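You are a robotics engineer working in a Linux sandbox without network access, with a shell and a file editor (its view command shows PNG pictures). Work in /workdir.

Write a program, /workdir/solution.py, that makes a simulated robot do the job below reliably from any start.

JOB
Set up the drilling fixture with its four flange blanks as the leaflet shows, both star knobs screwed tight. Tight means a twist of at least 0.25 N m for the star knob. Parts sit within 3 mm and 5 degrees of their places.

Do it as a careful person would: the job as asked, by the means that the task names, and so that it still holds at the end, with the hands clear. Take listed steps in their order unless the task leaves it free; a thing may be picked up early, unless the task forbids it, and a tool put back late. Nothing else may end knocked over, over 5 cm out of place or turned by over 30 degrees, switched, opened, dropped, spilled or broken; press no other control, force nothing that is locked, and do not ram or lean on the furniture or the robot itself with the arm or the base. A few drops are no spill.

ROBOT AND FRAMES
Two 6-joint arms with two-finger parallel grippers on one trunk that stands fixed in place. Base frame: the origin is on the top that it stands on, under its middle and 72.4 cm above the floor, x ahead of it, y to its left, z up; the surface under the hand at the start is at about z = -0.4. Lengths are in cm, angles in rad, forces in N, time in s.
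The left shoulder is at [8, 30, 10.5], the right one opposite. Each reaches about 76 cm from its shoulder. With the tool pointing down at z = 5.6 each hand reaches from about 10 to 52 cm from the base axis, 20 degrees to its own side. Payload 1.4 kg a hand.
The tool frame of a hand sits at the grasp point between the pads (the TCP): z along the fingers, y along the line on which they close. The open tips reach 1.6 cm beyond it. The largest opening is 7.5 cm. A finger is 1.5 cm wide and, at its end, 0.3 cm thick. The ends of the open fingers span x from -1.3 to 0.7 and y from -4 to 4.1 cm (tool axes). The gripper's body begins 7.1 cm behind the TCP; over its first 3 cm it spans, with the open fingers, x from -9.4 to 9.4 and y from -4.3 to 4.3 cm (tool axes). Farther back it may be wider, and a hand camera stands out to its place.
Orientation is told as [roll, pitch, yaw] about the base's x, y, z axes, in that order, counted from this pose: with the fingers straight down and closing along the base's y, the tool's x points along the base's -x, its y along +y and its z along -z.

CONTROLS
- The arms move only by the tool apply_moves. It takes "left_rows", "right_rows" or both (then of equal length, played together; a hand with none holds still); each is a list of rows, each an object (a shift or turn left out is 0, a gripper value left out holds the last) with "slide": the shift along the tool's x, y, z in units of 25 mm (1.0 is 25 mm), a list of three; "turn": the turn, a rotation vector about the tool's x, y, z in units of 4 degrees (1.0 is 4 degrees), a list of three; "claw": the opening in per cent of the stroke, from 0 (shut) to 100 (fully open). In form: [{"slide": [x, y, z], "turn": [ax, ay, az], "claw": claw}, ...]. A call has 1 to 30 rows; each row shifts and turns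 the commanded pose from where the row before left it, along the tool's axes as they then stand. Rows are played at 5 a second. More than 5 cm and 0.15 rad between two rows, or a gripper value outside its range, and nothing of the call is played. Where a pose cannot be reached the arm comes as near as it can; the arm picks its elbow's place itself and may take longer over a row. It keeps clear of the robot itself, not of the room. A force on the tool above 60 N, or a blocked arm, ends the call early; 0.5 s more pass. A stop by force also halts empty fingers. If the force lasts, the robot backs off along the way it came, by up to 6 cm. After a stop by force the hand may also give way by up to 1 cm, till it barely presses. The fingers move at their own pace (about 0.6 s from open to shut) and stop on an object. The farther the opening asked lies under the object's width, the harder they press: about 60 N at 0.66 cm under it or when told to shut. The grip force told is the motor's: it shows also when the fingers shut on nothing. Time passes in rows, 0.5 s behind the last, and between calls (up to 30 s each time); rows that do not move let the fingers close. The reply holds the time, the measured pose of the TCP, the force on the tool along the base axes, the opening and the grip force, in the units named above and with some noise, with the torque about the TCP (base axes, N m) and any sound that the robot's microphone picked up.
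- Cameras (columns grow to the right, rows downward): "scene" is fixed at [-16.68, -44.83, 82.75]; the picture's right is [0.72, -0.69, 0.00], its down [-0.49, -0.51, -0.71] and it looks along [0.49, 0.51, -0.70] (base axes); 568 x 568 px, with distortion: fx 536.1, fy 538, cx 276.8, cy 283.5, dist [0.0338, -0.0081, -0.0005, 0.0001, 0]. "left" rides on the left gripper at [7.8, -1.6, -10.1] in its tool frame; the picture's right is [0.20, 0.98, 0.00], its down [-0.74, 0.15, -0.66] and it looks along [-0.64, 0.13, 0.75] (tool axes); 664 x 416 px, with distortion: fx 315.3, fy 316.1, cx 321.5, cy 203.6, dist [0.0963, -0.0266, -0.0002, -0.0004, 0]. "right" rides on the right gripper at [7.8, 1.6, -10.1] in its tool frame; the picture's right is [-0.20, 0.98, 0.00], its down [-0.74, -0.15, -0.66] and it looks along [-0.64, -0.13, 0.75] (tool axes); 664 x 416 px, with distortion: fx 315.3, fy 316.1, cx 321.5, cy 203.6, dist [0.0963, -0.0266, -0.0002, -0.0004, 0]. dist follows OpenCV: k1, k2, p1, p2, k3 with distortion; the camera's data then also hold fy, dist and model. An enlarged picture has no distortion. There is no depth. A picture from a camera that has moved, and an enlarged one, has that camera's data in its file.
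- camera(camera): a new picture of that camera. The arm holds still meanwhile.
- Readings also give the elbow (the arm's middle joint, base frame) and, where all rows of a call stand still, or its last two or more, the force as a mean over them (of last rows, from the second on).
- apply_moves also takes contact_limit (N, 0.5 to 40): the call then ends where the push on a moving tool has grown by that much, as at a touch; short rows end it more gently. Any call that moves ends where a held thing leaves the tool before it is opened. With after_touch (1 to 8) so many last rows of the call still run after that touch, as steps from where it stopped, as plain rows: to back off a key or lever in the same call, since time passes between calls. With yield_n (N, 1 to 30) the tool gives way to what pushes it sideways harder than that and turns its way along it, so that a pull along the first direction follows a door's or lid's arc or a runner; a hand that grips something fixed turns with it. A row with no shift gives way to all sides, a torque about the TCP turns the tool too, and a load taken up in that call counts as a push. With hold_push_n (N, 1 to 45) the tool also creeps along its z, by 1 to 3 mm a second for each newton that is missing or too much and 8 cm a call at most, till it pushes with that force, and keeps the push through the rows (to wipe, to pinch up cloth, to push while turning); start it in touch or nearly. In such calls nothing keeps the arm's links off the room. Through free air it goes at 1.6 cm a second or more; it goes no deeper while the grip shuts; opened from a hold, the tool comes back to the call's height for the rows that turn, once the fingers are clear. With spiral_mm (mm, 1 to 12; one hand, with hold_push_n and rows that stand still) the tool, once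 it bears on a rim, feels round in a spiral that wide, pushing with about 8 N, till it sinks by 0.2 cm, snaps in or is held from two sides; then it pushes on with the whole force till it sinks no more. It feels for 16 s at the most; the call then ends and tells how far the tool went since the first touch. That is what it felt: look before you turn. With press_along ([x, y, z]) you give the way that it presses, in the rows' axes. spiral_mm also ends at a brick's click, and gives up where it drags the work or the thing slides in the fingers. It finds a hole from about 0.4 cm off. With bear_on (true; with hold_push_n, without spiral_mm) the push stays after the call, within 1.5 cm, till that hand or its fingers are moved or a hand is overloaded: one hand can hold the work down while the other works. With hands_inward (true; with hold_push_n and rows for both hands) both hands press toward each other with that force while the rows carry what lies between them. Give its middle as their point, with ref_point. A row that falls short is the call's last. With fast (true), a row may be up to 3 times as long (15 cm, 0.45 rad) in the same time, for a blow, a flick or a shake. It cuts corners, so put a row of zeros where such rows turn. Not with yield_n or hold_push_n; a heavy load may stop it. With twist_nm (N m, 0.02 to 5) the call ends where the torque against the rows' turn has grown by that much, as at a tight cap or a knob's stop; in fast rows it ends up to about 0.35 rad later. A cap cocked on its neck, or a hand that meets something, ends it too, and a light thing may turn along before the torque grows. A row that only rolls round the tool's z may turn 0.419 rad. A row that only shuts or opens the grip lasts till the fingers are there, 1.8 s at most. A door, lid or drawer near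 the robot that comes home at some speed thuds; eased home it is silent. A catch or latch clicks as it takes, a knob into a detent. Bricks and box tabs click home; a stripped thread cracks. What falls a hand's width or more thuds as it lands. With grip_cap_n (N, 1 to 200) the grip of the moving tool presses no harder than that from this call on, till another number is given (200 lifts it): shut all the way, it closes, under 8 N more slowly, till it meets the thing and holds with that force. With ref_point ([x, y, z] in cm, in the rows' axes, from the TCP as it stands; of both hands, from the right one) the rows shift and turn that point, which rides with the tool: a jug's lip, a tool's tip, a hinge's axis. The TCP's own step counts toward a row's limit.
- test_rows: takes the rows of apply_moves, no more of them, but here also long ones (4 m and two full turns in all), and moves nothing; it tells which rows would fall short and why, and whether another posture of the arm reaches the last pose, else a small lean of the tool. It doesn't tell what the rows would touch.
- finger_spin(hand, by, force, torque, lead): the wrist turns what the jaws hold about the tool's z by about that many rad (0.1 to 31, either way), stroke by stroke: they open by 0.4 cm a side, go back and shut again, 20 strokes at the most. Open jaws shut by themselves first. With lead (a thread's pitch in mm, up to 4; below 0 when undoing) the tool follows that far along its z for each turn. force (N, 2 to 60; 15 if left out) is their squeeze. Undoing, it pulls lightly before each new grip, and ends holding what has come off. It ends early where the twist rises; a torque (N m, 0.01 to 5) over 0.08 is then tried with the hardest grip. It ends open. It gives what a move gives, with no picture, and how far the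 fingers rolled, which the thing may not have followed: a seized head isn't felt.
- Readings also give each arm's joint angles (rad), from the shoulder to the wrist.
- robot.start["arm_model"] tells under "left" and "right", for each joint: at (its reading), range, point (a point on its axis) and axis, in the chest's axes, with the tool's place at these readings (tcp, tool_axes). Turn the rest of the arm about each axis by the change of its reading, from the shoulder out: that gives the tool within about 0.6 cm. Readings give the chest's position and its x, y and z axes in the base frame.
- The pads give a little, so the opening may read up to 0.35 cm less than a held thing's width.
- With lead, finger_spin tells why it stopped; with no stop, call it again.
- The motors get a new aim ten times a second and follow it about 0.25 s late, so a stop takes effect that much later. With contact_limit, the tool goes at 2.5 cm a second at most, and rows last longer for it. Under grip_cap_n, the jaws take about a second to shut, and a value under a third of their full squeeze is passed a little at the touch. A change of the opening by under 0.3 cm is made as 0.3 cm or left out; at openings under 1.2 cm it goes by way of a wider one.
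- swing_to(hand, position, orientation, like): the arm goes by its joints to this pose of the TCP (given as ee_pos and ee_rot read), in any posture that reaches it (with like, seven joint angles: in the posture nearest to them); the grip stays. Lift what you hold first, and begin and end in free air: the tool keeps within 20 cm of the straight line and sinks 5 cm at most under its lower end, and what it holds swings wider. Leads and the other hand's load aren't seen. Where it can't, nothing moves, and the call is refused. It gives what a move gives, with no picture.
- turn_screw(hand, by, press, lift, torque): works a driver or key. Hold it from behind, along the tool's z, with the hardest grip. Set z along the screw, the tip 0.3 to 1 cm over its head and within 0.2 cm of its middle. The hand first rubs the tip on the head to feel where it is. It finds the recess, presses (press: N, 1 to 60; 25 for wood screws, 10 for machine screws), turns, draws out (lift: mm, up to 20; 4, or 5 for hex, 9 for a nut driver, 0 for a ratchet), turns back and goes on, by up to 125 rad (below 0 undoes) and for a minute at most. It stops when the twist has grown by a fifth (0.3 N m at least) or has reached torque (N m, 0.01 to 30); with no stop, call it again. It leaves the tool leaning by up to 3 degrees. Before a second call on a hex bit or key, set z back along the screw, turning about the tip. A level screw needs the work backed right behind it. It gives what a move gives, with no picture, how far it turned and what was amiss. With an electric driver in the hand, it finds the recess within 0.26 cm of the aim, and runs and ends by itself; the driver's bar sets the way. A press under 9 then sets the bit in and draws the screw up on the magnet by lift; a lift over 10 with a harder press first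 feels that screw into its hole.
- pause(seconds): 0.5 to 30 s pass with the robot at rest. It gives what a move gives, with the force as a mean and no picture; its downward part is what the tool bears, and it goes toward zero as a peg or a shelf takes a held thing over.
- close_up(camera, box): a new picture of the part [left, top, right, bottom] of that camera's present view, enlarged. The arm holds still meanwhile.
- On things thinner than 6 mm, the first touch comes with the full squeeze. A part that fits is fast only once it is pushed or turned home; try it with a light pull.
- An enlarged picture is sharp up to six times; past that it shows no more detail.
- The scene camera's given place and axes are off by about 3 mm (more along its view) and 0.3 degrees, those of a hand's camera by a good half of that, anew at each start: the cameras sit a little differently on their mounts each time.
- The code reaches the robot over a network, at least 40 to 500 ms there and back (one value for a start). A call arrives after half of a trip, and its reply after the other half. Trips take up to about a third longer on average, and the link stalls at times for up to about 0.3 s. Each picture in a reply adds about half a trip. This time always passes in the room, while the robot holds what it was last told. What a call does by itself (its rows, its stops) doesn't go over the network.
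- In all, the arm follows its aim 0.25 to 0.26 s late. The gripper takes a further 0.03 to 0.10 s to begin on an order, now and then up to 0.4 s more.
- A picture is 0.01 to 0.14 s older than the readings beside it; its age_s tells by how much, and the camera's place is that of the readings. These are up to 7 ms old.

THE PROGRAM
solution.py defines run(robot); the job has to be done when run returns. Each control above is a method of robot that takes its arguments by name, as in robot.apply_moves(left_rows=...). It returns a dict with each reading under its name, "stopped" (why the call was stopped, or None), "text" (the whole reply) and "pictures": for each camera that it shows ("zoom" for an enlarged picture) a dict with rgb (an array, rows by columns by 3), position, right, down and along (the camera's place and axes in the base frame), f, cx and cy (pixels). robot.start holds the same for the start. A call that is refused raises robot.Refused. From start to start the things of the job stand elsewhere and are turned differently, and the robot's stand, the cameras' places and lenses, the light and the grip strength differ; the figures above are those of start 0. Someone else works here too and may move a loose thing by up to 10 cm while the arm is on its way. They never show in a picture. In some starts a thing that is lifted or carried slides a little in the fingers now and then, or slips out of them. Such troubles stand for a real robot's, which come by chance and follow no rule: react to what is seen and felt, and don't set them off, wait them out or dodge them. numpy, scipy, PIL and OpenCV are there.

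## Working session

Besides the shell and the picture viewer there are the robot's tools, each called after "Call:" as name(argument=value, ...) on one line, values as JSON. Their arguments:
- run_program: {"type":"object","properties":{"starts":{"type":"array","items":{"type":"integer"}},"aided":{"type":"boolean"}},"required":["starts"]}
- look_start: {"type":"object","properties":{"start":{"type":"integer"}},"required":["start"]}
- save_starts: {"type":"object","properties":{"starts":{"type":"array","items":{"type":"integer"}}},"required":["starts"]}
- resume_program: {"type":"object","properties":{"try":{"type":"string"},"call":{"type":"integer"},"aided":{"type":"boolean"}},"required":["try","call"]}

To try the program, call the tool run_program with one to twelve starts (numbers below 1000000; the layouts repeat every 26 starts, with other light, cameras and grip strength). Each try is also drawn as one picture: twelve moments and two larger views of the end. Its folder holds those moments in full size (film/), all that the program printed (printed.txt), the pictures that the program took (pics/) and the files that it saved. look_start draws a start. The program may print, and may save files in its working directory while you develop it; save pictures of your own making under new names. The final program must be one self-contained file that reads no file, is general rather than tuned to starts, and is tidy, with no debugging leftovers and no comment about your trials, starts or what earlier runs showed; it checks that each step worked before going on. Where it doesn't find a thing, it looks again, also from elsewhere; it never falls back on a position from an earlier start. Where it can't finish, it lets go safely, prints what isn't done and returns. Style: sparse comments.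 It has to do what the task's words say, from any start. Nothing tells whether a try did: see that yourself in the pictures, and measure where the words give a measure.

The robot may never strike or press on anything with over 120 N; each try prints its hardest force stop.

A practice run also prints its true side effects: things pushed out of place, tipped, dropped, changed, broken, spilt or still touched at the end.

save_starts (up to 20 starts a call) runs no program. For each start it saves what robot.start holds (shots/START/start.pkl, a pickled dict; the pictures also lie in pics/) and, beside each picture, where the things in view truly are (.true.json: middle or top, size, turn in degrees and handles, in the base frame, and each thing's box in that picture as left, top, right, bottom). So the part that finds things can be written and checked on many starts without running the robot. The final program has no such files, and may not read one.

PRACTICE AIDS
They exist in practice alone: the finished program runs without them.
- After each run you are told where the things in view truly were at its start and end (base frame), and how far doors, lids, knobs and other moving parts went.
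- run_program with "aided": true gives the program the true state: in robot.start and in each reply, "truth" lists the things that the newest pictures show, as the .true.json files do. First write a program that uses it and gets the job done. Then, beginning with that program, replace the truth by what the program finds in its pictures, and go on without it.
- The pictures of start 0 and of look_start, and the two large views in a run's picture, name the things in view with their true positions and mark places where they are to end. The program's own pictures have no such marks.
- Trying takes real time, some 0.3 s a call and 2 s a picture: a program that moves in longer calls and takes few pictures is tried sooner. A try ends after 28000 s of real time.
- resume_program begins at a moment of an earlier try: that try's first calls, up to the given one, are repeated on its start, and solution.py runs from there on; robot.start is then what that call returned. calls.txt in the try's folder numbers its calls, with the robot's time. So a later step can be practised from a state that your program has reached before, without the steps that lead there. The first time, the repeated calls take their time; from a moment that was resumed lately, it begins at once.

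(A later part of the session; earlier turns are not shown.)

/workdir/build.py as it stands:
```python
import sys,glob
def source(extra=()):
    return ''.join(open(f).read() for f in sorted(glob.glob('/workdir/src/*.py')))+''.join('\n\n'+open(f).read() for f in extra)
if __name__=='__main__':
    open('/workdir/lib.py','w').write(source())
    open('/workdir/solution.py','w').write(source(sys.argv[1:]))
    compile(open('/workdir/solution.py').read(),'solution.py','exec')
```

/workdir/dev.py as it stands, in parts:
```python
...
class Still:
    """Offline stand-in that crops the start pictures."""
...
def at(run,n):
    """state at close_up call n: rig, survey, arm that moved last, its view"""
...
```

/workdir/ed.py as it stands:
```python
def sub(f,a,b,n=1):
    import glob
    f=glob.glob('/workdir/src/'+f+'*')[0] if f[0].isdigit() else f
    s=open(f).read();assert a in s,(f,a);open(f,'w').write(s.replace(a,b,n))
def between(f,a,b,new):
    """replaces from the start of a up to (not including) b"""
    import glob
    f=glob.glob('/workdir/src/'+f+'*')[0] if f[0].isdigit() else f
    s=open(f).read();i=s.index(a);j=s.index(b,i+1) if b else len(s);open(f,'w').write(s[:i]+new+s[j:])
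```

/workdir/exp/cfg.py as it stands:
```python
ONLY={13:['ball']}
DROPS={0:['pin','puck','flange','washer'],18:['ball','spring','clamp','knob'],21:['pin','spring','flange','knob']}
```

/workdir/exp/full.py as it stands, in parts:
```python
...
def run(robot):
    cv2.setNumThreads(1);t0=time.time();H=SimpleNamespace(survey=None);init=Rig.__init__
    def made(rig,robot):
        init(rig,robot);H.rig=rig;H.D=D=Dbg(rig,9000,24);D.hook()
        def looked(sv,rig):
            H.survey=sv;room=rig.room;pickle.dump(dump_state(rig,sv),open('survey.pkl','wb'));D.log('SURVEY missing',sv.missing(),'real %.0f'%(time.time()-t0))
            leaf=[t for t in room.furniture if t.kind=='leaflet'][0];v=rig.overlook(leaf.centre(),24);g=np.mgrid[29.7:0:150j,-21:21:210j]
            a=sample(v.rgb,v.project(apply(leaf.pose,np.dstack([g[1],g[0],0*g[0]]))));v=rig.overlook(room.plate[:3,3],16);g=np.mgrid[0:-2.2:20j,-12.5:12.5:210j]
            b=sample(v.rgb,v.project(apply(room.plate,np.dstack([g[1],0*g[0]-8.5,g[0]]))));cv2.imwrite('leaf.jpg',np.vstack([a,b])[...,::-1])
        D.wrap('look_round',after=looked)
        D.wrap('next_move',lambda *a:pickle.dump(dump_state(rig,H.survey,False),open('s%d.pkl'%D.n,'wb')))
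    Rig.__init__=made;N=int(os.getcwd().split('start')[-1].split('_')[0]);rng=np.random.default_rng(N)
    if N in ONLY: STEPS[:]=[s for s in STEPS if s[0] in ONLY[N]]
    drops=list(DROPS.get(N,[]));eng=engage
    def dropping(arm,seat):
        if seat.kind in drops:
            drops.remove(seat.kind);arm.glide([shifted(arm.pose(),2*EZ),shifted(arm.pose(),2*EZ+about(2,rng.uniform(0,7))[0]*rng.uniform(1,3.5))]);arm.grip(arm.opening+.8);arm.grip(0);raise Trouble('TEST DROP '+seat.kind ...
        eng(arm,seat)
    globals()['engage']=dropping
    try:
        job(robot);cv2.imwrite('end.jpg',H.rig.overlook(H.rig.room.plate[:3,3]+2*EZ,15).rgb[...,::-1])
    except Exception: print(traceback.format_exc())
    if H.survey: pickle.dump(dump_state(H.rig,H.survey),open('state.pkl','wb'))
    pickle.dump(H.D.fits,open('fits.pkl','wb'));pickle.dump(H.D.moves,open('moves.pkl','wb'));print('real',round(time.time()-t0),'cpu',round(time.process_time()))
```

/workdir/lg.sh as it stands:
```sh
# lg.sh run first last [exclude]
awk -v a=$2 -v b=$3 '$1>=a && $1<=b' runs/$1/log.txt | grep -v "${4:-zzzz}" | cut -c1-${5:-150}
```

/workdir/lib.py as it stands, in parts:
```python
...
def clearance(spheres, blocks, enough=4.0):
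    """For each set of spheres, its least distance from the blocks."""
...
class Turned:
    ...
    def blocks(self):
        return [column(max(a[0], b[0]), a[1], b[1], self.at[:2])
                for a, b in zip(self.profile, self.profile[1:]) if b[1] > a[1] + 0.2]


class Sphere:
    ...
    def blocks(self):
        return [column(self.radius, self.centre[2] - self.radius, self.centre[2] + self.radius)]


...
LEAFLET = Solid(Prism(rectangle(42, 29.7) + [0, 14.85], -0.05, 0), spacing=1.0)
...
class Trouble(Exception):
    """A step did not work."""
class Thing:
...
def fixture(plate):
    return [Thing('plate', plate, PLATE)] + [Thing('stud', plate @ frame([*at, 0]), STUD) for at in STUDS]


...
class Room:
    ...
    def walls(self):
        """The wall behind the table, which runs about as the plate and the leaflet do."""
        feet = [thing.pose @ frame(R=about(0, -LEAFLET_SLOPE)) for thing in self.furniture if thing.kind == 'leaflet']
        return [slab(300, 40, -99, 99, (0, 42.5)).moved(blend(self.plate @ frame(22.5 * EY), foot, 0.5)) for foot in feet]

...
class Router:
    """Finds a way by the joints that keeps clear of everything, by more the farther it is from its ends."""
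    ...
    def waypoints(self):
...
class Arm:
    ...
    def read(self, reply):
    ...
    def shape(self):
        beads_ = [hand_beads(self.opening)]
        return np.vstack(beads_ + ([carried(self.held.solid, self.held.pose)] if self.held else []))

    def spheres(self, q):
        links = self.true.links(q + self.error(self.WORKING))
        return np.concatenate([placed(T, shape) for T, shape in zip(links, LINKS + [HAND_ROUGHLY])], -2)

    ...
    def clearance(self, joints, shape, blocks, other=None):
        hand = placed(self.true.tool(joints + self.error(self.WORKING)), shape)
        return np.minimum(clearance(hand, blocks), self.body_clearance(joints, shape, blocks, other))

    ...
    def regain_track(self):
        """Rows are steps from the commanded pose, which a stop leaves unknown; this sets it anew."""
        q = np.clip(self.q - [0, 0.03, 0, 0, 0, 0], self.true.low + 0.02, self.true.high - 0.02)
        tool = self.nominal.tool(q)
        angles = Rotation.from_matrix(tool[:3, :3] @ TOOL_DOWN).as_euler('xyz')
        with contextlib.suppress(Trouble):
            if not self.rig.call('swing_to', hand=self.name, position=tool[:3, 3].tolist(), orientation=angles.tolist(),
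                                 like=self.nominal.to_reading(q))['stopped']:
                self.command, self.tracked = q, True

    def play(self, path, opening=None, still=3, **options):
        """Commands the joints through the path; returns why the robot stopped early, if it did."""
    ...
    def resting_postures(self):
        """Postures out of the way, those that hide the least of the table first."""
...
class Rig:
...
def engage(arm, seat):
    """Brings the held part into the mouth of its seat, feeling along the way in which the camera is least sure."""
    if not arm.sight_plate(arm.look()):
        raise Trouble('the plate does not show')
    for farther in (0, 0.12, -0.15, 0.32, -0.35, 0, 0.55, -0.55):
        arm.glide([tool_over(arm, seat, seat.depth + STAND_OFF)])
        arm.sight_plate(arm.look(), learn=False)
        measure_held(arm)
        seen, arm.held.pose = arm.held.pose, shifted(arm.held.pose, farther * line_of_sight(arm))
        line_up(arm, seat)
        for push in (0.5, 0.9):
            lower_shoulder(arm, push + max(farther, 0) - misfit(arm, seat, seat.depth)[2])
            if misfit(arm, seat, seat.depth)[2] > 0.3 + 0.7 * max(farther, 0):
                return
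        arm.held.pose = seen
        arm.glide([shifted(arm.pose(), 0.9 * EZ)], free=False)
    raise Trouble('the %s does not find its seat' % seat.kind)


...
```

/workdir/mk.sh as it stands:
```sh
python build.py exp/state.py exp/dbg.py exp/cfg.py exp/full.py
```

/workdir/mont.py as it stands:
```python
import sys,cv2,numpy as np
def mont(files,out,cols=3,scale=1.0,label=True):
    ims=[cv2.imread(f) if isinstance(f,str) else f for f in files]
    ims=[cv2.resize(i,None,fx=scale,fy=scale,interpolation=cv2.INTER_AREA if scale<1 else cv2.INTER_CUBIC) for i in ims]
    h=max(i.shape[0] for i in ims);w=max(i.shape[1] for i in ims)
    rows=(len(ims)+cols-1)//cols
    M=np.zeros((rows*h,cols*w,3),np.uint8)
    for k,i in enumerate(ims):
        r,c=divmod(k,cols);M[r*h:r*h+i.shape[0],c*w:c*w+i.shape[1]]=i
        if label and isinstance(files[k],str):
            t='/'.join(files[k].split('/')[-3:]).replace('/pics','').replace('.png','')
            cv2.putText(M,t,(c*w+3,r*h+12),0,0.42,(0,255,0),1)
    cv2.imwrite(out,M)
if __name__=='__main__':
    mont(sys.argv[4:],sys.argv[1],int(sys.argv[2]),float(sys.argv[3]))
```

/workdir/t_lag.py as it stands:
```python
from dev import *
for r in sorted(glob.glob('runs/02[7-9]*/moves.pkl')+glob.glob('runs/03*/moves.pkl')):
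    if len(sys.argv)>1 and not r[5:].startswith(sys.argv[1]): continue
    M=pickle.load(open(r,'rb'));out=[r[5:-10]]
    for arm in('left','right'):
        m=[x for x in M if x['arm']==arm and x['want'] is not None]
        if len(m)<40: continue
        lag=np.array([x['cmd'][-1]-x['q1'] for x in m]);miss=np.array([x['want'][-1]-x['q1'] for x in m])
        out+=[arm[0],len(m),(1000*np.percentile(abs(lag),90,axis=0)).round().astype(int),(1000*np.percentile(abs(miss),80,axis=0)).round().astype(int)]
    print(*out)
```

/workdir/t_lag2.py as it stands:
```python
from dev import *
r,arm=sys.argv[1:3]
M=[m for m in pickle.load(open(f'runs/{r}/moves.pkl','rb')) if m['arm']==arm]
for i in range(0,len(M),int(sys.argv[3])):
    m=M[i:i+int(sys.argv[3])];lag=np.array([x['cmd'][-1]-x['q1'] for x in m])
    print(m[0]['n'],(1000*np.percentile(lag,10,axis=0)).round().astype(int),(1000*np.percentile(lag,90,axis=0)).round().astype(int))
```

```bash
cd /workdir && python - <<'E'
from dev import *
M=[m for m in pickle.load(open('runs/029_start39/moves.pkl','rb')) if m['arm']=='left' and 400<m['n']<540]
k=lambda x:' '.join('%4.0f'%(1000*v) for v in x)
for m in M: print(m['n'],m['q1'].round(2),'rows',len(m['cmd']),'|lag',k(m['cmd'][-1]-m['q1']))
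E
./lg.sh 029_start39 408 520 'plate|held|spot' 120
```

```text
401 [-0.47  0.61  1.23  1.25 -0.02  0.18] rows 1 |lag   -5   -8    0   12    1   -6
403 [-0.47  0.63  1.23  1.25 -0.02  0.18] rows 5 |lag   -6   16   -1    1    1    3
404 [-0.47  0.61  1.29  1.19 -0.02  0.18] rows 4 |lag   -5  -33   20  -22   -1    4
407 [-0.47  0.62  1.28  1.19 -0.02  0.18] rows 1 |lag   -6   -9   -1   -4    1    3
408 [-0.47  0.61  1.18  1.3  -0.02  0.18] rows 3 |lag   -6    1  -33   23    1    8
411 [-0.72 -0.1   2.21  1.1  -0.03 -0.07] rows 4 |lag  -11   12   19  -17   -9    3
413 [-0.74 -0.07  2.28  0.99 -0.03 -0.06] rows 3 |lag  -13   17   12  -20   -4   15
415 [-0.75 -0.05  2.29  0.95 -0.04 -0.05] rows 3 |lag  -10   12   17  -22  -16   13
416 [-0.74 -0.05  2.29  0.95 -0.04 -0.04] rows 1 |lag  -10   -2   -2   -4    0    3
417 [-0.75 -0.09  2.2   1.08 -0.04 -0.05] rows 4 |lag  -11  -18  -14   10   -7   -2
419 [-0.46  0.36  1.59  1.26 -0.03 -0.33] rows 4 |lag   -4   17  -16    1    1   -6
422 [-0.46  0.36  1.62  1.22 -0.03 -0.32] rows 1 |lag  -10   22   -0   -9   18   16
425 [-0.46  0.36  1.62  1.21 -0.03 -0.35] rows 1 |lag   -8   -3   -4  -14    4   -2
427 [-0.46  0.36  1.62  1.21 -0.03 -0.34] rows 1 |lag   -4   -4   -4   13    1   12
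429 [-0.46  0.36  1.62  1.21 -0.03 -0.34] rows 1 |lag   -6   -4   -3   15    2   -7
431 [-0.46  0.4   1.62  1.21 -0.03 -0.34] rows 5 |lag   -3   14   -2   -1    0    3
432 [-0.46  0.37  1.67  1.15 -0.03 -0.34] rows 4 |lag   -9  -31   23  -23   20   12
435 [-0.46  0.37  1.67  1.15 -0.03 -0.34] rows 1 |lag   -5   -4   -4   -1    1    4
436 [-0.46  0.35  1.57  1.27 -0.03 -0.34] rows 4 |lag   -6  -23  -18   13    3    7
439 [0.9  0.29 1.24 1.3  0.02 0.01] rows 2 |lag    1  -20  -17   11   -6    9
501 [-1.52  0.36  1.88  0.29  0.17 -0.97] rows 3 |lag    5   22    1  -17    7  -16
503 [-1.5   0.42  1.92  0.09  0.19 -1.01] rows 5 |lag    4   20  -20  -21  -10  -12
505 [-1.5   0.43  1.94  0.05  0.19 -1.02] rows 3 |lag    6   29   24  -49   24  -20
506 [-1.5   0.43  1.94  0.05  0.2  -1.02] rows 1 |lag   -1   34   -2  -37   32   -1
507 [-1.5   0.43  1.94  0.05  0.21 -1.02] rows 1 |lag   -1   37   -1  -41   35    0
508 [-1.51  0.43  1.94  0.04  0.22 -1.02] rows 1 |lag    1   39   -2  -43   33    2
509 [-1.51  0.43  1.94  0.04  0.22 -1.02] rows 1 |lag   -4   45   -1  -49   48    1
510 [-1.51  0.43  1.94  0.04  0.22 -1.02] rows 1 |lag   -4   52   -1  -55   52    1
511 [-1.51  0.44  1.94  0.04  0.23 -1.02] rows 1 |lag   -0   58   -1  -53   42    0
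512 [-1.51  0.44  1.94  0.04  0.23 -1.02] rows 1 |lag   -4   59   -2  -11   48    3
513 [-1.51  0.44  1.94  0.04  0.23 -1.02] rows 1 |lag   -5   12   -1   -9   10    1
514 [-1.52  0.33  1.98  0.17  0.18 -0.99] rows 4 |lag  -21  -29    2  -27   32    6
516 [-0.86  0.3   1.5   1.2   0.04  0.09] rows 4 |lag  -11   -2   20  -24   17   25
518 [-0.89  0.27  1.52  1.17  0.1   0.11] rows 2 |lag  -22  -47   28  -33   43   23
521 [-0.89  0.26  1.56  1.13  0.1   0.11] rows 1 |lag  -24  -46   24  -32   40   27
524 [-0.89  0.24  1.59  1.11  0.1   0.12] rows 1 |lag  -28  -49   25  -33   45   25
526 [-0.89  0.24  1.59  1.13  0.1   0.12] rows 1 |lag  -23  -49    1   -5   41   26
528 [-0.89  0.23  1.59  1.11  0.06  0.1 ] rows 1 |lag  -11  -49    3  -38   18   10
530 [-0.89  0.24  1.59  1.11  0.08  0.12] rows 1 |lag   -5   -5    3  -38   41   22
532 [-0.89  0.25  1.59  1.11  0.08  0.1 ] rows 1 |lag   -6   -7    2  -38   40    6
534 [-0.88  0.24  1.58  1.11  0.08  0.11] rows 1 |lag   -9  -53    3  -35   40   26
536 [-0.88  0.24  1.58  1.11  0.08  0.11] rows 1 |lag   -8  -55    2  -36   36   30
538 [-0.88  0.27  1.55  1.14  0.08  0.11] rows 5 |lag  -10   32   32  -39    9   12
539 [-0.88  0.3   1.52  1.17  0.08  0.11] rows 5 |lag   -5   47   31  -38    8   10
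410 885s     plate 0.83 117 corr -0.3 -0.1 0.1;
411 885s   DONE flange 0.69 0.99 0.4 0. -0.8 0.1 0.2 0. ;
411 885s PICK flange left 19.5 17.6 0.7; lean -0 w 3.2 price 0.1 -> -7. -4.5 2.1;
412 895s   travel left lag -11. 12. 19. -17. -9. 3.;
413 895s   spot flange 0.73 0.98 moved -0.18 -0.39 0.22; tilt 1 low 0.01
415 898s   spot flange 0.71 0.96 moved -0.05 -0.08 0. ; tilt 1 low 0.01
416 900s   settle -0. -0.2 -0.3 -0.1 0.1 0. ;
419 904s   held 0.79 0.81 change 0.1 0.1 -0.5 0.4 -0.3 0. ; vs plan -0.1 0.1 0.1; open 3.12
420 907s   travel left lag -4. 17. -16. 1. 1. -6.;
421 907s   held 0.71 0.79 change 0. -0.1 -0.2 0.1 -0.4 0. ; vs plan -0.1 0.1 -0.1; open 3.09
422 907s     plate 0.76 205 corr 0.1 0.1 -0.9; off 3.1 -0.8 -12.2 0.2 -0.5 -0. ;
424 910s     plate 0.77 182 corr 0.2 0.1 -0.4; off 2.2 -0.3 -3.5 0.1 -0.6 0. ;
425 910s   held 0.71 0.79 change 0.1 0. -0. 0. 0.2 0. ; vs plan 0. 0.1 -0.2; open 3.09
427 912s     plate 0.77 182 corr -0.2 -0.6 0.1; off -1.4 0.6 -3. 0.4 -0.1 -0. ;
429 914s     plate 0.77 181 corr -0.8 0.4 -0.1; off -1.3 0.8 -3.1 0.3 -0.2 0. ;
431 916s     plate 0.77 180 corr -0.3 -0.2 0.1; off -1.3 0.8 -3.1 0.3 -0.2 0. ;
432 919s   lowered 0.81 0.1 0.3 6.5 -0.5 -1.7 0. ; F [-2.8, 0.6, -0.8]
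434 921s     plate 0.82 117 corr 1.4 -0.2 0.3; off 0.5 -0.3 12.9 0.2 -0.4 0. ;
435 921s   held 0.67 0.79 change -0. 0. -0.1 -0.1 -0.3 -0. ; vs plan 0. 0.1 -0.3; open 3.09
435 921s   SEATED flange 0.4 -0.3 -0.2 0.3 -0.1 -0. ; F [4.0, -2.3, 1.4]
438 925s     plate 0.78 202 corr -1. 0.8 0.4;
439 925s   DONE flange 0.71 0.99 -0.3 -0.6 -0.1 -0.6 0.1 -0. ;
439 925s PICK flange right 0.5 11.9 1.1; lean -0 w 3.2 price 0.5 -> 7. -4.5 2.1;
440 932s   travel left lag 1. -20. -17. 11. -6. 9.;
442 946s   travel right lag 10. 26. -21. -14. 8. -19.;
443 946s   spot flange 0.72 0.93 moved 0.5 0.88 -0.07; tilt 1 low 0.31
445 948s   spot flange 0.67 0.93 moved -0.02 -0.15 -0.03; tilt 1 low 0.28
446 950s   settle 0.3 0.6 -0.6 -0.3 -0.1 -0. ;
449 954s   held 0.70 0.79 change -0.2 -0.1 -0.8 -0.5 0.2 0. ; vs plan -0.4 -0.1 0.6; open 3.09
450 959s   travel right lag -4. 14. 6. 5. 1. 14.;
451 959s   held 0.79 0.78 change 0.2 0. -0.3 -0.2 -0.2 0. ; vs plan -0.2 -0. 0.3; open 3.09
452 959s     plate 0.82 249 corr -0.3 -0.4 1.1; off -1. 2.6 -9.3 0.8 -0.2 0. ;
454 961s     plate 0.82 245 corr 1.7 -1.2 1.1; off -1.3 0.2 -6.4 0.2 -0.1 0. ;
455 961s   held 0.82 0.79 change 0.1 0. -0.2 -0. 0. 0. ; vs plan -0.1 -0. 0.2; open 3.09
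457 964s     plate 0.83 242 corr -0.3 0.4 -0.8; off -0.6 -1.3 -6.3 -0.2 0.1 -0. ;
458 967s   lowered 1.13 0.8 1.4 7.5 1.7 -0.8 -0. ; F [-1.2, -3.3, -0.4]
460 969s     plate 0.83 233 corr -0.3 0.3 0.8; off -0.1 -0.2 13.2 0. -0. 0. ;
461 969s   held 0.79 0.78 change 0.1 0. -0.1 -0. 0.2 0. ; vs plan -0.1 -0. 0.1; open 3.09
461 969s   SEATED flange -0.1 -0.2 0.2 0.2 -0.1 -0. ; F [3.1, 6.5, 1.3]
464 973s     plate 0.83 254 corr -0.8 -0.2 -2.8;
465 973s   DONE flange 0.76 0.99 -0.2 0.5 -0.6 -0.5 0. 0. ;
467 973s   note -30. -30. 76.; ['flange']
468 973s   note -30. -30. 76.; ['flange']
469 973s   note -30. -30. 76.; ['flange']
470 973s   note -30. -30. 76.; ['flange']
471 973s   note -30. -30. 76.; ['flange']
472 984s   travel right lag 9. -3. 13. -22. -16. -14.;
473 984s   note 6. -10. 25.; []
473 984s PICK flange right 11.6 15.9 0.8; lean 30 w 3.2 price 1.5 -> 7. 4.5 2.1;
474 992s   travel right lag -9. 23. 17. -27. 15. 15.;
475 992s   spot flange 0.80 1.00 moved -0.18 -0.19 0.1 ; tilt 1 low 0.20
477 994s   spot flange 0.79 1.00 moved -0.07 -0.02 0.04; tilt 0 low 0.24
481 1001s   settle 0.8 0.1 -0.7 0.1 0.3 -0. ;
484 1005s   held 0.74 0.82 change -0.9 -0.1 -0.3 0. -0.4 -0.1; vs plan -0.4 -0.1 1.3; open 3.07
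485 1009s   travel right lag 1. 16. -24. 22. 7. 14.;
486 1009s   held 0.78 0.81 change -0. 0. -0. 0. -0.1 -0. ; vs plan -0.5 -0.1 1.3; open 3.07
487 1009s     plate 0.79 356 corr 0.6 -2.1 -1.5; off -1.3 3.2 -8.8 0.4 -0.2 0. ;
489 1011s     plate 0.79 350 corr -0.2 0.2 0.5; off 0.9 -0.8 -5. -0.1 0. 0. ;
490 1011s   held 0.80 0.81 change 0.1 0. -0.1 -0. 0.1 0. ; vs plan -0.4 -0. 1.2; open 3.07
492 1014s     plate 0.79 353 corr -0.1 0.1 0.1; off -0.4 -0.7 -5.1 0. 0.7 0. ;
493 1017s   lowered 1.01 1. 0.2 4.1 1. -0.3 -0. ; F [-1.5, -1.7, 0.0]
495 1019s     plate 0.75 333 corr -0.9 0.6 0.6; off 0.7 -0.3 12.5 0.3 0. -0. ;
496 1019s   held 0.77 0.81 change -0. 0. 0. -0. -0. 0.; vs plan -0.4 -0. 1.3; open 3.07
496 1019s   SEATED flange 0.7 -0.4 -0.5 0.3 0. -0. ; F [1.0, 2.4, 0.8]
499 1024s     plate 0.80 351 corr 2. 0.3 0.5;
500 1024s   DONE flange 0.86 1.00 -0.9 -0.2 0.4 0.1 -0. 0. ;
500 1024s PICK clamp left 16.9 -18.2 0.7; lean 15 w 2.6 price 13.6 -> 7. 0. 3.6;
501 1033s   travel right lag 0. 17. -13. -6. 1. -24.;
502 1039s   travel left lag 5. 22. 1. -17. 7. -16.;
503 1039s   spot clamp 0.73 0.82 moved -0.07 -0.66 0.87; tilt 42 low 0.65
505 1043s   spot clamp 0.61 0.90 moved -0.05 -0.02 0.05; tilt 43 low 0.65
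513 1056s   settle -2.8 -0.3 -2.6 -0.6 1.2 0.1;
516 1060s   held 0.59 0.63 change 0.4 -0.6 -0.6 2.7 0.1 -0.6; vs plan 2.1 -0.6 1.4; open 2.63
517 1065s   travel left lag -11. -2. 20. -24. 17. 25.;
518 1065s   held 0.79 0.62 change 0.7 -1. -0.9 3.1 0.7 -0.9; vs plan 2.8 -1.6 0.6; open 2.63
519 1068s   travel left lag -22. -47. 28. -33. 43. 23.;
520 1068s   held 0.80 0.62 change 0.3 -0. -0.5 -0. 0.1 0. ; vs plan 3.1 -1.7 0.1; open 2.63
```

```bash
cd /workdir && python - <<'E'
from ed import *
sub('60','''"""Rows are steps from the commanded pose, which a stop leaves unknown; this sets it anew."""''','''"""Rows are steps from the commanded pose, which a stop or a swerve of the robot's own shifts; this sets it anew."""''')
sub('60',"""                self.command, self.tracked = q, True
""","""                self.command, self.tracked = q, True
                self.lead += np.clip(self.lead.mean(0), -0.3, 0.3) - self.lead.mean(0)
""")
sub('85',"""        raise Trouble('the plate does not show')
    for farther""","""        raise Trouble('the plate does not show')
    arm.regain_track()
    for farther""")
E
./lg.sh 029_start39 166 256 'plate|travel' 170; cat src/87_knob.py; cat src/35_parts.py
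```

```text
167 378s     plate 0.90 207 corr 1.3 -0.2 0.8;
168 378s   DONE pin 0.73 1.00 -0. -0.2 -0.1 0.1 0. -0. ;
168 378s PICK ball left 70.9 22.5 0.7; lean 142 w 2.2 price 84.1 -> 23.1 -6.9 -0.6;
170 392s   travel right lag -5. 12. -7. 1. 10. 8.;
172 398s   travel left lag 5. 14. 12. -19. -1. 5.;
173 398s   spot ball 0.84 1.00 moved -0.39 0.22 0.58; tilt 95 low 0.47
175 401s   spot ball 0.80 0.90 moved 0.15 -0.16 -0.29; tilt 96 low 0.18
179 408s   settle 1.4 1.8 -0.3 0.4 0.8 -0.1;
182 411s   held 0.36 0.55 change -8.7 -12.7 1.7 -23.2 4.5 -17.2; vs plan -11.6 -12.7 1.7; open 1.22
182 411s PRINT Trying again: the ball cannot be set down as it is held
182 411s PRINT Trying again: the ball cannot be set down as it is held
183 419s   travel left lag -9. -12. 8. -35. 16. -12.;
188 427s   spot ball 0.44 0.99 moved -0.26 1.2 -0.07; tilt 105 low 0.76
188 427s PICK ball left 13.4 -6.7 1.7; lean 105 w 2.2 price 35.9 -> -8.2 -16.1 -0.6;
189 452s   travel left lag 6. 19. -14. 11. -13. 15.;
190 452s   spot ball 0.73 1.00 moved -0.04 -0.68 -0.43; tilt 94 low 0.54
190 452s PICK ball left 13.4 -7.4 1.2; lean 97 w 2.2 price 38.0 -> -8. -16. -0.6;
191 476s   travel left lag -8. -20. 9. -15. -7. -13.;
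192 476s   spot ball 0.63 1.00 moved -0.25 -0.05 0.19; tilt 94 low 0.73
194 478s   spot ball 0.65 1.00 moved -0. 0.06 -0.1 ; tilt 95 low 0.63
195 481s   settle -1.1 0.5 -0.2 -0.1 -0.2 -0.2;
198 484s   held 0.77 0.67 change -0.2 0.3 -1.1 0. -0. 0.1; vs plan 1. 0.3 -0.4; open 2.08
199 491s   travel left lag 5. 3. 11. -10. -5. 6.;
200 491s   held 0.75 0.68 change 0. -0. -0. -0. 0.1 -0.2; vs plan 1. 0.2 -0.4; open 2.08
205 500s   spot ball 0.59 1.00 moved 0.3 -0.29 -0.34; tilt 96 low -0.05
205 500s PICK ball left 27.1 25.7 0.7; lean 75 w 2.2 price 39.4 -> -21.3 0.1 -0.6;
206 523s   travel left lag 6. 12. -11. 11. -18. -8.;
207 523s   spot ball 0.60 1.00 moved -0.02 -0.05 -0.08; tilt 95 low -0.13
209 526s   spot ball 0.64 1.00 moved -0.03 -0.07 -0.04; tilt 95 low -0.17
211 530s   settle 0. 0.4 -0.4 0. 0.8 -0.4;
214 533s   held 0.69 0.71 change -0.2 0.2 -0.3 -0. 0.1 0. ; vs plan -0.5 0.2 0.4; open 2.08
215 538s   travel left lag 8. 13. -18. -20. -24. 9.;
216 538s   held 0.67 0.71 change 0.1 -0.1 -0.1 0. -0.1 -0.4; vs plan -0.4 0.2 0.3; open 2.08
221 546s   spot ball 0.61 1.00 moved -0.03 0.13 -0.16; tilt 96 low -0.13
221 546s PICK ball left 47.2 24.9 0.7; lean -90 w 2.2 price 42.5 -> 20.2 -9. -0.6;
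222 574s   travel left lag -6. 15. 7. -1. 8. -7.;
223 574s   spot ball 0.68 1.00 moved 0.02 -0.19 -0.01; tilt 96 low -0.14
225 576s   spot ball 0.66 1.00 moved -0.01 -0.05 0.01; tilt 97 low -0.13
226 578s   settle 0.9 0.5 0.3 0.1 -0.1 -0.1;
229 582s   held 0.75 0.73 change 0.2 0.1 0.4 -0. 1.3 -0.2; vs plan -0.7 0.1 0.5; open 2.11
230 588s   travel left lag 5. 26. -2. -0. -5. 4.;
231 588s   held 0.78 0.73 change 0.2 0.1 -1. 0. -3.4 -0.2; vs plan -0.5 0.2 -0.5; open 2.11
236 596s   spot ball 0.64 1.00 moved -0.05 0.03 0.07; tilt 97 low 0.54
236 596s PICK ball left 12.8 0.4 1.2; lean -52 w 2.2 price 21.2 -> -4.9 -18.6 0.9;
237 611s   travel left lag 2. -0. 12. -28. -13. -6.;
238 611s   spot ball 0.76 1.00 moved 0.12 -0.15 0.07; tilt 97 low 0.61
240 613s   spot ball 0.76 1.00 moved 0.02 -0. -0.04; tilt 97 low 0.57
245 621s   settle -0.4 -1.2 -1.6 0.5 -0.1 0.2;
248 625s   held 0.46 0.43 change -1. 0.7 -1.3 -0. -1.6 -0.1; vs plan 0.3 0.7 -0.3; open 1.69
250 635s   travel left lag -3. 4. 15. -3. -5. 11.;
251 635s   held 0.55 0.41 change 0.7 0.9 0.9 -0.3 1.6 -1.2; vs plan 1. 1.6 0.6; open 1.69
256 643s   spot ball 0.72 1.00 moved -0.33 -0.07 -0.07; tilt 2 low -0.32
256 643s PICK ball left 22.4 25.5 2.2; lean -0 w 2.2 price 1.7 -> 0. -4.5 1.2;


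# ---------------------------------------------------------------- the star knobs

PITCH, LOBE = 0.15, PI / 4
THREAD_START, KNOB_DOWN = 6.15, 5.3
SNUG, TIGHT = 0.3, 0.48


def best_stroke(arm, knob):
    """The hold and the stroke, of one to four lobes, that suit the arm best for turning the knob."""
    poses, _, prices = holds('knob')
    some, starts = np.flatnonzero(poses[:, 2, 2] < -0.6), spun(knob.pose, 24)
    tools = (starts[None] @ inverse(poses[some])[:, None]).reshape(-1, 4, 4)
    each = price_approach(arm, tools, np.full(len(tools), Turner.OPEN - 1), Turner.RISE, arm.room.blocks(without=[knob]))
    worst = np.maximum.accumulate([np.roll(each.reshape(-1, 24), k, axis=1) for k in range(13)])[3::3, :, ::3]
    total = worst + prices[some, None] / 2 + 16 / np.arange(1, 5)[:, None, None]
    lobes, hold, start = np.unravel_index(total.argmin(), total.shape)
    return SimpleNamespace(price=total.min(), arm=arm, hold=poses[some[hold]], start=starts[3 * start], angle=(lobes + 1) * LOBE)


class Turner:
    """Screws down a knob that sits on its stud, stroke by stroke."""
    OPEN, RISE = 5.4, 2.5

    def __init__(self, rig, knob):
        self.rig, self.knob, self.arm, self.stroke = rig, knob, None, None

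    def gap(self):
        return self.knob.pose[2, 3] - self.rig.room.plate[2, 3] - KNOB_DOWN

    def reach(self):
        """Looks how high the knob is and how its lobes stand, and puts the open fingers round it."""
        for _ in range(3):
            self.stroke = cheapest(*(best_stroke(arm, self.knob) for arm in ([self.arm] if self.arm else self.rig.arms)))
            if self.stroke.price >= NEVER:
                raise Trouble('no hand can turn the knob')
            arm = self.arm = self.stroke.arm
            self.rig.use(arm)
            arm.travel(arm.joints_for(shifted(self.tools(0.0), self.RISE * EZ)), self.OPEN)
            found = inspect(arm, self.knob)
            seen = inverse(self.stroke.start) @ found.pose
            if found.score < 0.35 or norm(seen[:2, 3]) > 0.4:
                raise Trouble('the knob does not show on its stud')
            turn = wrap(np.arctan2(seen[1, 0], seen[0, 0]), LOBE)
            self.knob.pose = self.stroke.start = self.stroke.start @ frame(seen[2, 3] * EZ, about(2, turn))
            if abs(turn) < 0.1:
                break
        arm.settle(self.tools(0.0), 0.15)

    def knob_poses(self, angles):
        return self.stroke.start @ frame(-np.multiply.outer(angles, EZ) * PITCH / (2 * PI), about(2, -angles))

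    def tools(self, angles):
        return self.knob_poses(angles) @ inverse(self.stroke.hold)

    def swing(self, first, last, press=0.0, **options):
        tools = shifted(self.tools(np.linspace(first, last, int(abs(last - first) / 0.125) + 2)[1:]), -press * EZ)
        stopped = self.arm.play(self.arm.led([self.arm.joints_for(tool) for tool in tools]), still=2, **options)
        if stopped and 'torque' not in stopped:
            raise Trouble('the hand was held up at the knob (%s)' % stopped)
        return stopped

    def run_down(self, press):
        """Gives the knob some turns; returns whether it has begun to bear."""
        for _ in range(int(np.clip(self.gap() + 0.2, 0.25, 0.5) / PITCH * 2 * PI / self.stroke.angle) + 1):
            self.arm.grip(0, grip_cap_n=GRIP_FORCE)
            if self.swing(0, self.stroke.angle, press, twist_nm=SNUG):
                return True
            self.arm.grip(self.OPEN)
            self.knob.pose = self.stroke.start = shifted(self.stroke.start, -self.stroke.angle * PITCH / (2 * PI) * EZ)
            sunk = self.tools(self.stroke.angle)[2, 3] - self.arm.pose()[2, 3]
            self.swing(self.stroke.angle, 0, -np.clip(sunk, 0, 0.4))
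        return False

    def twist(self):
        """The torque on the hand about the stud, the joints' friction included."""
        return (self.arm.torque + np.cross(self.arm.pose()[:3, 3] - self.knob.pose[:3, 3], self.arm.force) / 100)[2]

    def pull_tight(self):
        """Turns on in small steps; returns the twist that the knob bears beyond what the empty hand feels."""
        angles = np.linspace(0, LOBE, 16)
        idle = []
        for first, last in zip(angles[:3], angles[1:]):
            self.swing(first, last)
            idle.append(self.twist())
        self.swing(angles[3], 0)
        self.arm.grip(0, grip_cap_n=200)
        felt = [0]
        for first, last in zip(angles, angles[1:]):
            self.swing(first, last)
            felt.append(self.twist() - np.median(idle))
            if min(felt[-2:]) > TIGHT or felt[-1] > 1.5 * TIGHT:
                return felt[-1]
        return min(felt[-2:])

    def withdraw(self):
        if self.arm:
            self.arm.grip(self.OPEN)
            self.arm.glide([shifted(self.arm.pose(), max(self.tools(0.0)[2, 3] + self.RISE - self.arm.pose()[2, 3], 0) * EZ)], free=False)

    def tighten(self):
        bears, press, last_gap = False, 0.2, np.inf
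        for _ in range(12):
            try:
                self.reach()
                if bears and self.gap() < 0.35:
                    twist = self.pull_tight()
                    if twist > TIGHT:
                        return twist
                else:
                    press = 0.2 if self.gap() < last_gap - 0.15 else min(press + 0.3, 1.1)
                    last_gap = self.gap()
                    bears = self.run_down(press)
            except Trouble as trouble:
                print('Trying again:', trouble)
                if self.arm:
                    self.arm.failures.append(self.arm.pose())
            finally:
                with contextlib.suppress(Trouble):
                    self.withdraw()
        raise Trouble('a knob does not come tight')


def star(tip, valley):
    share = np.array([-0.12, 0.12, 0.3, 0.5, 0.7])
    radii = np.tile([tip, tip, valley + 0.09, valley, valley + 0.09], 8)
    a = ((np.arange(8)[:, None] + share + 0.5) * PI / 4).ravel()
    return np.c_[radii * np.cos(a), radii * np.sin(a)]


RIM = 1
SHANK = [(0, 0), (0.45, 0, RIM), (0.595, 0.28), (0.595, 1.4, RIM)]
SOLIDS = {
    'pin': Solid(Turned(SHANK + [(1.595, 1.4, RIM), (1.595, 2.4, RIM), (0.775, 2.4, RIM), (0.775, 3.35),
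                                 (0.575, 3.7, RIM), (0, 3.7)])),
    'ball': Solid(Turned(SHANK + [(1.095, 1.4, RIM), (1.095, 2.6, RIM), (0.4, 2.6, RIM), (0.4, 3.6), (0, 3.6)]),
                  Sphere(0.885, 4.3)),
    'puck': Solid(Turned(SHANK + [(1.295, 1.4, RIM), (1.295, 3.82), (1.235, 3.9, RIM), (0, 3.9)])),
    'spring': Solid(Turned([(0.59, 0), (0.91, 0.08, RIM), (0.91, 2.9), (0.865, 3.04, RIM), (0.59, 3.01, RIM)]),
                    spacing=0.15),
    'flange': Solid(Turned([(0.8, 0), (2.6, 0.06, RIM), (2.6, 0.9), (2.53, 0.99, RIM), (1.6, 1.06, RIM), (1.6, 2.1),
                            (1.52, 2.19, RIM), (0.87, 2.2, RIM)]), spacing=0.25),
    'washer': Solid(Turned([(0.53, 0), (1.24, 0.05, RIM), (1.24, 0.7), (1.18, 0.79, RIM), (0.63, 0.8, RIM)]),
                    spacing=0.15),
    'knob': Solid(Prism(star(2.05, 1.7), 1.0, 2.28, [(0, 0, 0.545)]),
                  Turned([(0.5, 0), (1.095, 0, RIM), (1.095, 1.0), (0.5, 1.0)]), spacing=0.15),
    'clamp': Solid(Prism(rectangle(12, 2.6), 0.6, 1.9, [(0, 0, 0.555)]),
                   *(Turned([(0, 0), (0.55, 0), (0.7, 0.6), (0, 0.6)], (x, 0)) for x in (-4.5, 4.5)), spacing=0.3),
}
LANDMARKS = {kind: Solid(*SOLIDS[kind].pieces, spacing=0.6) for kind in ('flange', 'puck')}

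PLATE_SIZE, PLATE_HEIGHT, STUD_HEIGHT = (25.02, 17.02), 2.2, 6.97
PIN_HOLES = [(x, y) for x in (-7, 7) for y in (4.5, -4.5)]
BALL_HOLE, PUCK_HOLE = (0, -4.5), (0, 4.5)
HOLES = PIN_HOLES + [BALL_HOLE, PUCK_HOLE]
STUDS = [(-7, 0), (7, 0)]
STUD = Solid(Turned([(0, 0), (0.485, 0, RIM), (0.485, STUD_HEIGHT - 0.15), (0.42, STUD_HEIGHT, RIM), (0, STUD_HEIGHT)]),
             spacing=0.4)
PLATE = Solid(Prism(rectangle(*PLATE_SIZE), -PLATE_HEIGHT, 0, [(x, y, 0.595) for x, y in HOLES]), spacing=0.6)
PLATE.blocks.append(slab(31, 3, -PLATE_HEIGHT, -0.3))
LUG = np.array(list(itertools.product((12.5, 15.1), (-1.3, 1.3), (-PLATE_HEIGHT, -1.1))))
LEAFLET_SLOPE = 60 * DEG
LEAFLET = Solid(Prism(rectangle(42, 29.7) + [0, 14.85], -0.05, 0), spacing=1.0)
LEAFLET.blocks = [slab(44, 31, -1, 0.7, (0, 15.5)), slab(44, 18, -9, 0, (0, 15)), slab(44, 8, -22, 0, (0, 15))]
BOARDS = [(Solid(Prism(rectangle(19.05, 12), 0, 1.98), spacing=0.6), -1),
          (Solid(Prism(rectangle(14, 9.6), 0, 1.2), spacing=0.6), 1)]
```

```bash
cd /workdir && python build.py >/dev/null && grep -n "regain_track" src/*.py && cat > t_wall3.py <<'E'
from dev import *
rig,s,a,_=at('029_start39',142);P=rig.room.plate;L=[t for t in rig.room.furniture if t.kind=='leaflet'][0].pose
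R=pickle.load(open('/tmp/pl.pkl','rb'));R[13]=(P,L)
for n in (13,24,0,15,8):
    rig=Rig(Still(n));room=rig.room;known=Room();known.plate=R[n][0];known.furniture=fixture(R[n][0])+[Thing('leaflet',R[n][1],LEAFLET)]
    def go(a,q):
        w=np.vstack([a.q,Router(a,q,a.shape()).waypoints()]);J=np.vstack([np.linspace(x,y,30) for x,y in zip(w,w[1:])]);a.q=q
        print(n,a.name,q.round(1),len(w),'wall %.1f leaf %.1f'%(clearance(a.spheres(J),known.walls(),20.).min(),clearance(a.spheres(J),known.furniture[-1].blocks(),20.).min()))
    for a in rig.arms: go(a,np.r_[a.q[0],a.FOLDED[1:]])
    for a in rig.arms: go(a,a.resting_postures()[0])
    room.plate,room.furniture=known.plate,known.furniture
    for a in rig.arms: go(a,a.resting_postures()[0])
E
python t_wall3.py
```

```text
src/60_arm.py:107:    def regain_track(self):
src/60_arm.py:191:            self.regain_track()
src/85_handle.py:213:    arm.regain_track()
13 left [-0.  -0.5  2.   1.4  0.   0. ] 2 wall 20.0 leaf 20.0
13 right [ 0.  -0.5  2.   1.4  0.   0. ] 2 wall 9.1 leaf 0.9
13 left [ 1.3 -0.5  2.   1.4  0.   0. ] 2 wall 20.0 leaf 20.0
13 right [-0.9 -0.5  2.   1.4  0.   0. ] 2 wall 14.3 leaf 14.3
13 left [ 1.3 -0.5  2.   1.4  0.   0. ] 2 wall 20.0 leaf 20.0
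13 right [-0.9 -0.3  1.8  1.3  0.   0. ] 2 wall 8.3 leaf 20.0
24 left [-0.  -0.5  2.   1.4  0.   0. ] 2 wall 20.0 leaf 20.0
24 right [ 0.  -0.5  2.   1.4  0.   0. ] 2 wall 5.5 leaf 2.5
24 left [ 0.9 -0.5  2.   1.4  0.   0. ] 2 wall 20.0 leaf 20.0
24 right [-0.9 -0.5  2.   1.4  0.   0. ] 2 wall 3.6 leaf 3.1
24 left [ 0.9 -0.5  2.   1.4  0.   0. ] 2 wall 20.0 leaf 20.0
24 right [-1.3 -0.5  2.   1.4  0.   0. ] 2 wall 3.6 leaf 12.0
0 left [-0.  -0.5  2.   1.4  0.   0. ] 2 wall 20.0 leaf 13.7
0 right [ 0.  -0.5  2.   1.4  0.   0. ] 2 wall 16.4 leaf 13.5
0 left [ 0.9 -0.5  2.   1.4  0.   0. ] 2 wall 20.0 leaf 20.0
0 right [-2.1 -0.5  2.   1.4  0.   0. ] 2 wall 20.0 leaf 20.0
0 left [ 0.9 -0.3  1.8  1.3  0.   0. ] 2 wall 20.0 leaf 20.0
0 right [-2.1  0.3  1.2  1.3  0.   0. ] 2 wall 20.0 leaf 20.0
15 left [-0.  -0.5  2.   1.4  0.   0. ] 2 wall 20.0 leaf 20.0
15 right [ 0.  -0.5  2.   1.4  0.   0. ] 2 wall 20.0 leaf 15.6
15 left [ 0.9 -0.5  2.   1.4  0.   0. ] 2 wall 20.0 leaf 20.0
15 right [-0.9 -0.5  2.   1.4  0.   0. ] 2 wall 20.0 leaf 20.0
15 left [ 0.9 -0.5  2.   1.4  0.   0. ] 2 wall 20.0 leaf 20.0
15 right [-0.9  0.3  1.2  1.3  0.   0. ] 2 wall 20.0 leaf 20.0
8 left [ 1.1 -0.5  2.   1.4  0.   0. ] 2 wall 20.0 leaf 20.0
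8 right [ 0.  -0.5  2.   1.4  0.   0. ] 2 wall 14.8 leaf 15.9
8 left [ 0.9 -0.5  2.   1.4  0.   0. ] 2 wall 20.0 leaf 20.0
8 right [-2.1 -0.5  2.   1.4  0.   0. ] 2 wall 20.0 leaf 20.0
8 left [0.9 0.3 1.2 1.3 0.  0. ] 2 wall 20.0 leaf 20.0
8 right [-2.1  0.3  1.2  1.3  0.   0. ] 2 wall 20.0 leaf 20.0
```

```bash
cd /workdir && printf 'ONLY={}\nDROPS={}\n' > exp/cfg.py && python - <<'E'
s=open('exp/full.py').read()
s=s.replace("print('real',round(time.time()-t0),'cpu',round(time.process_time()))","T=open('log.txt').read();print('real',round(time.time()-t0),'calls',H.D.n,'troubles',T.count('Trying'),'leant',T.count('leant'),'blocked',T.count('was blocked'))")
open('exp/full.py','w').write(s)
E
./mk.sh; python -c "import solution" && echo ok
```

```text
ok
```

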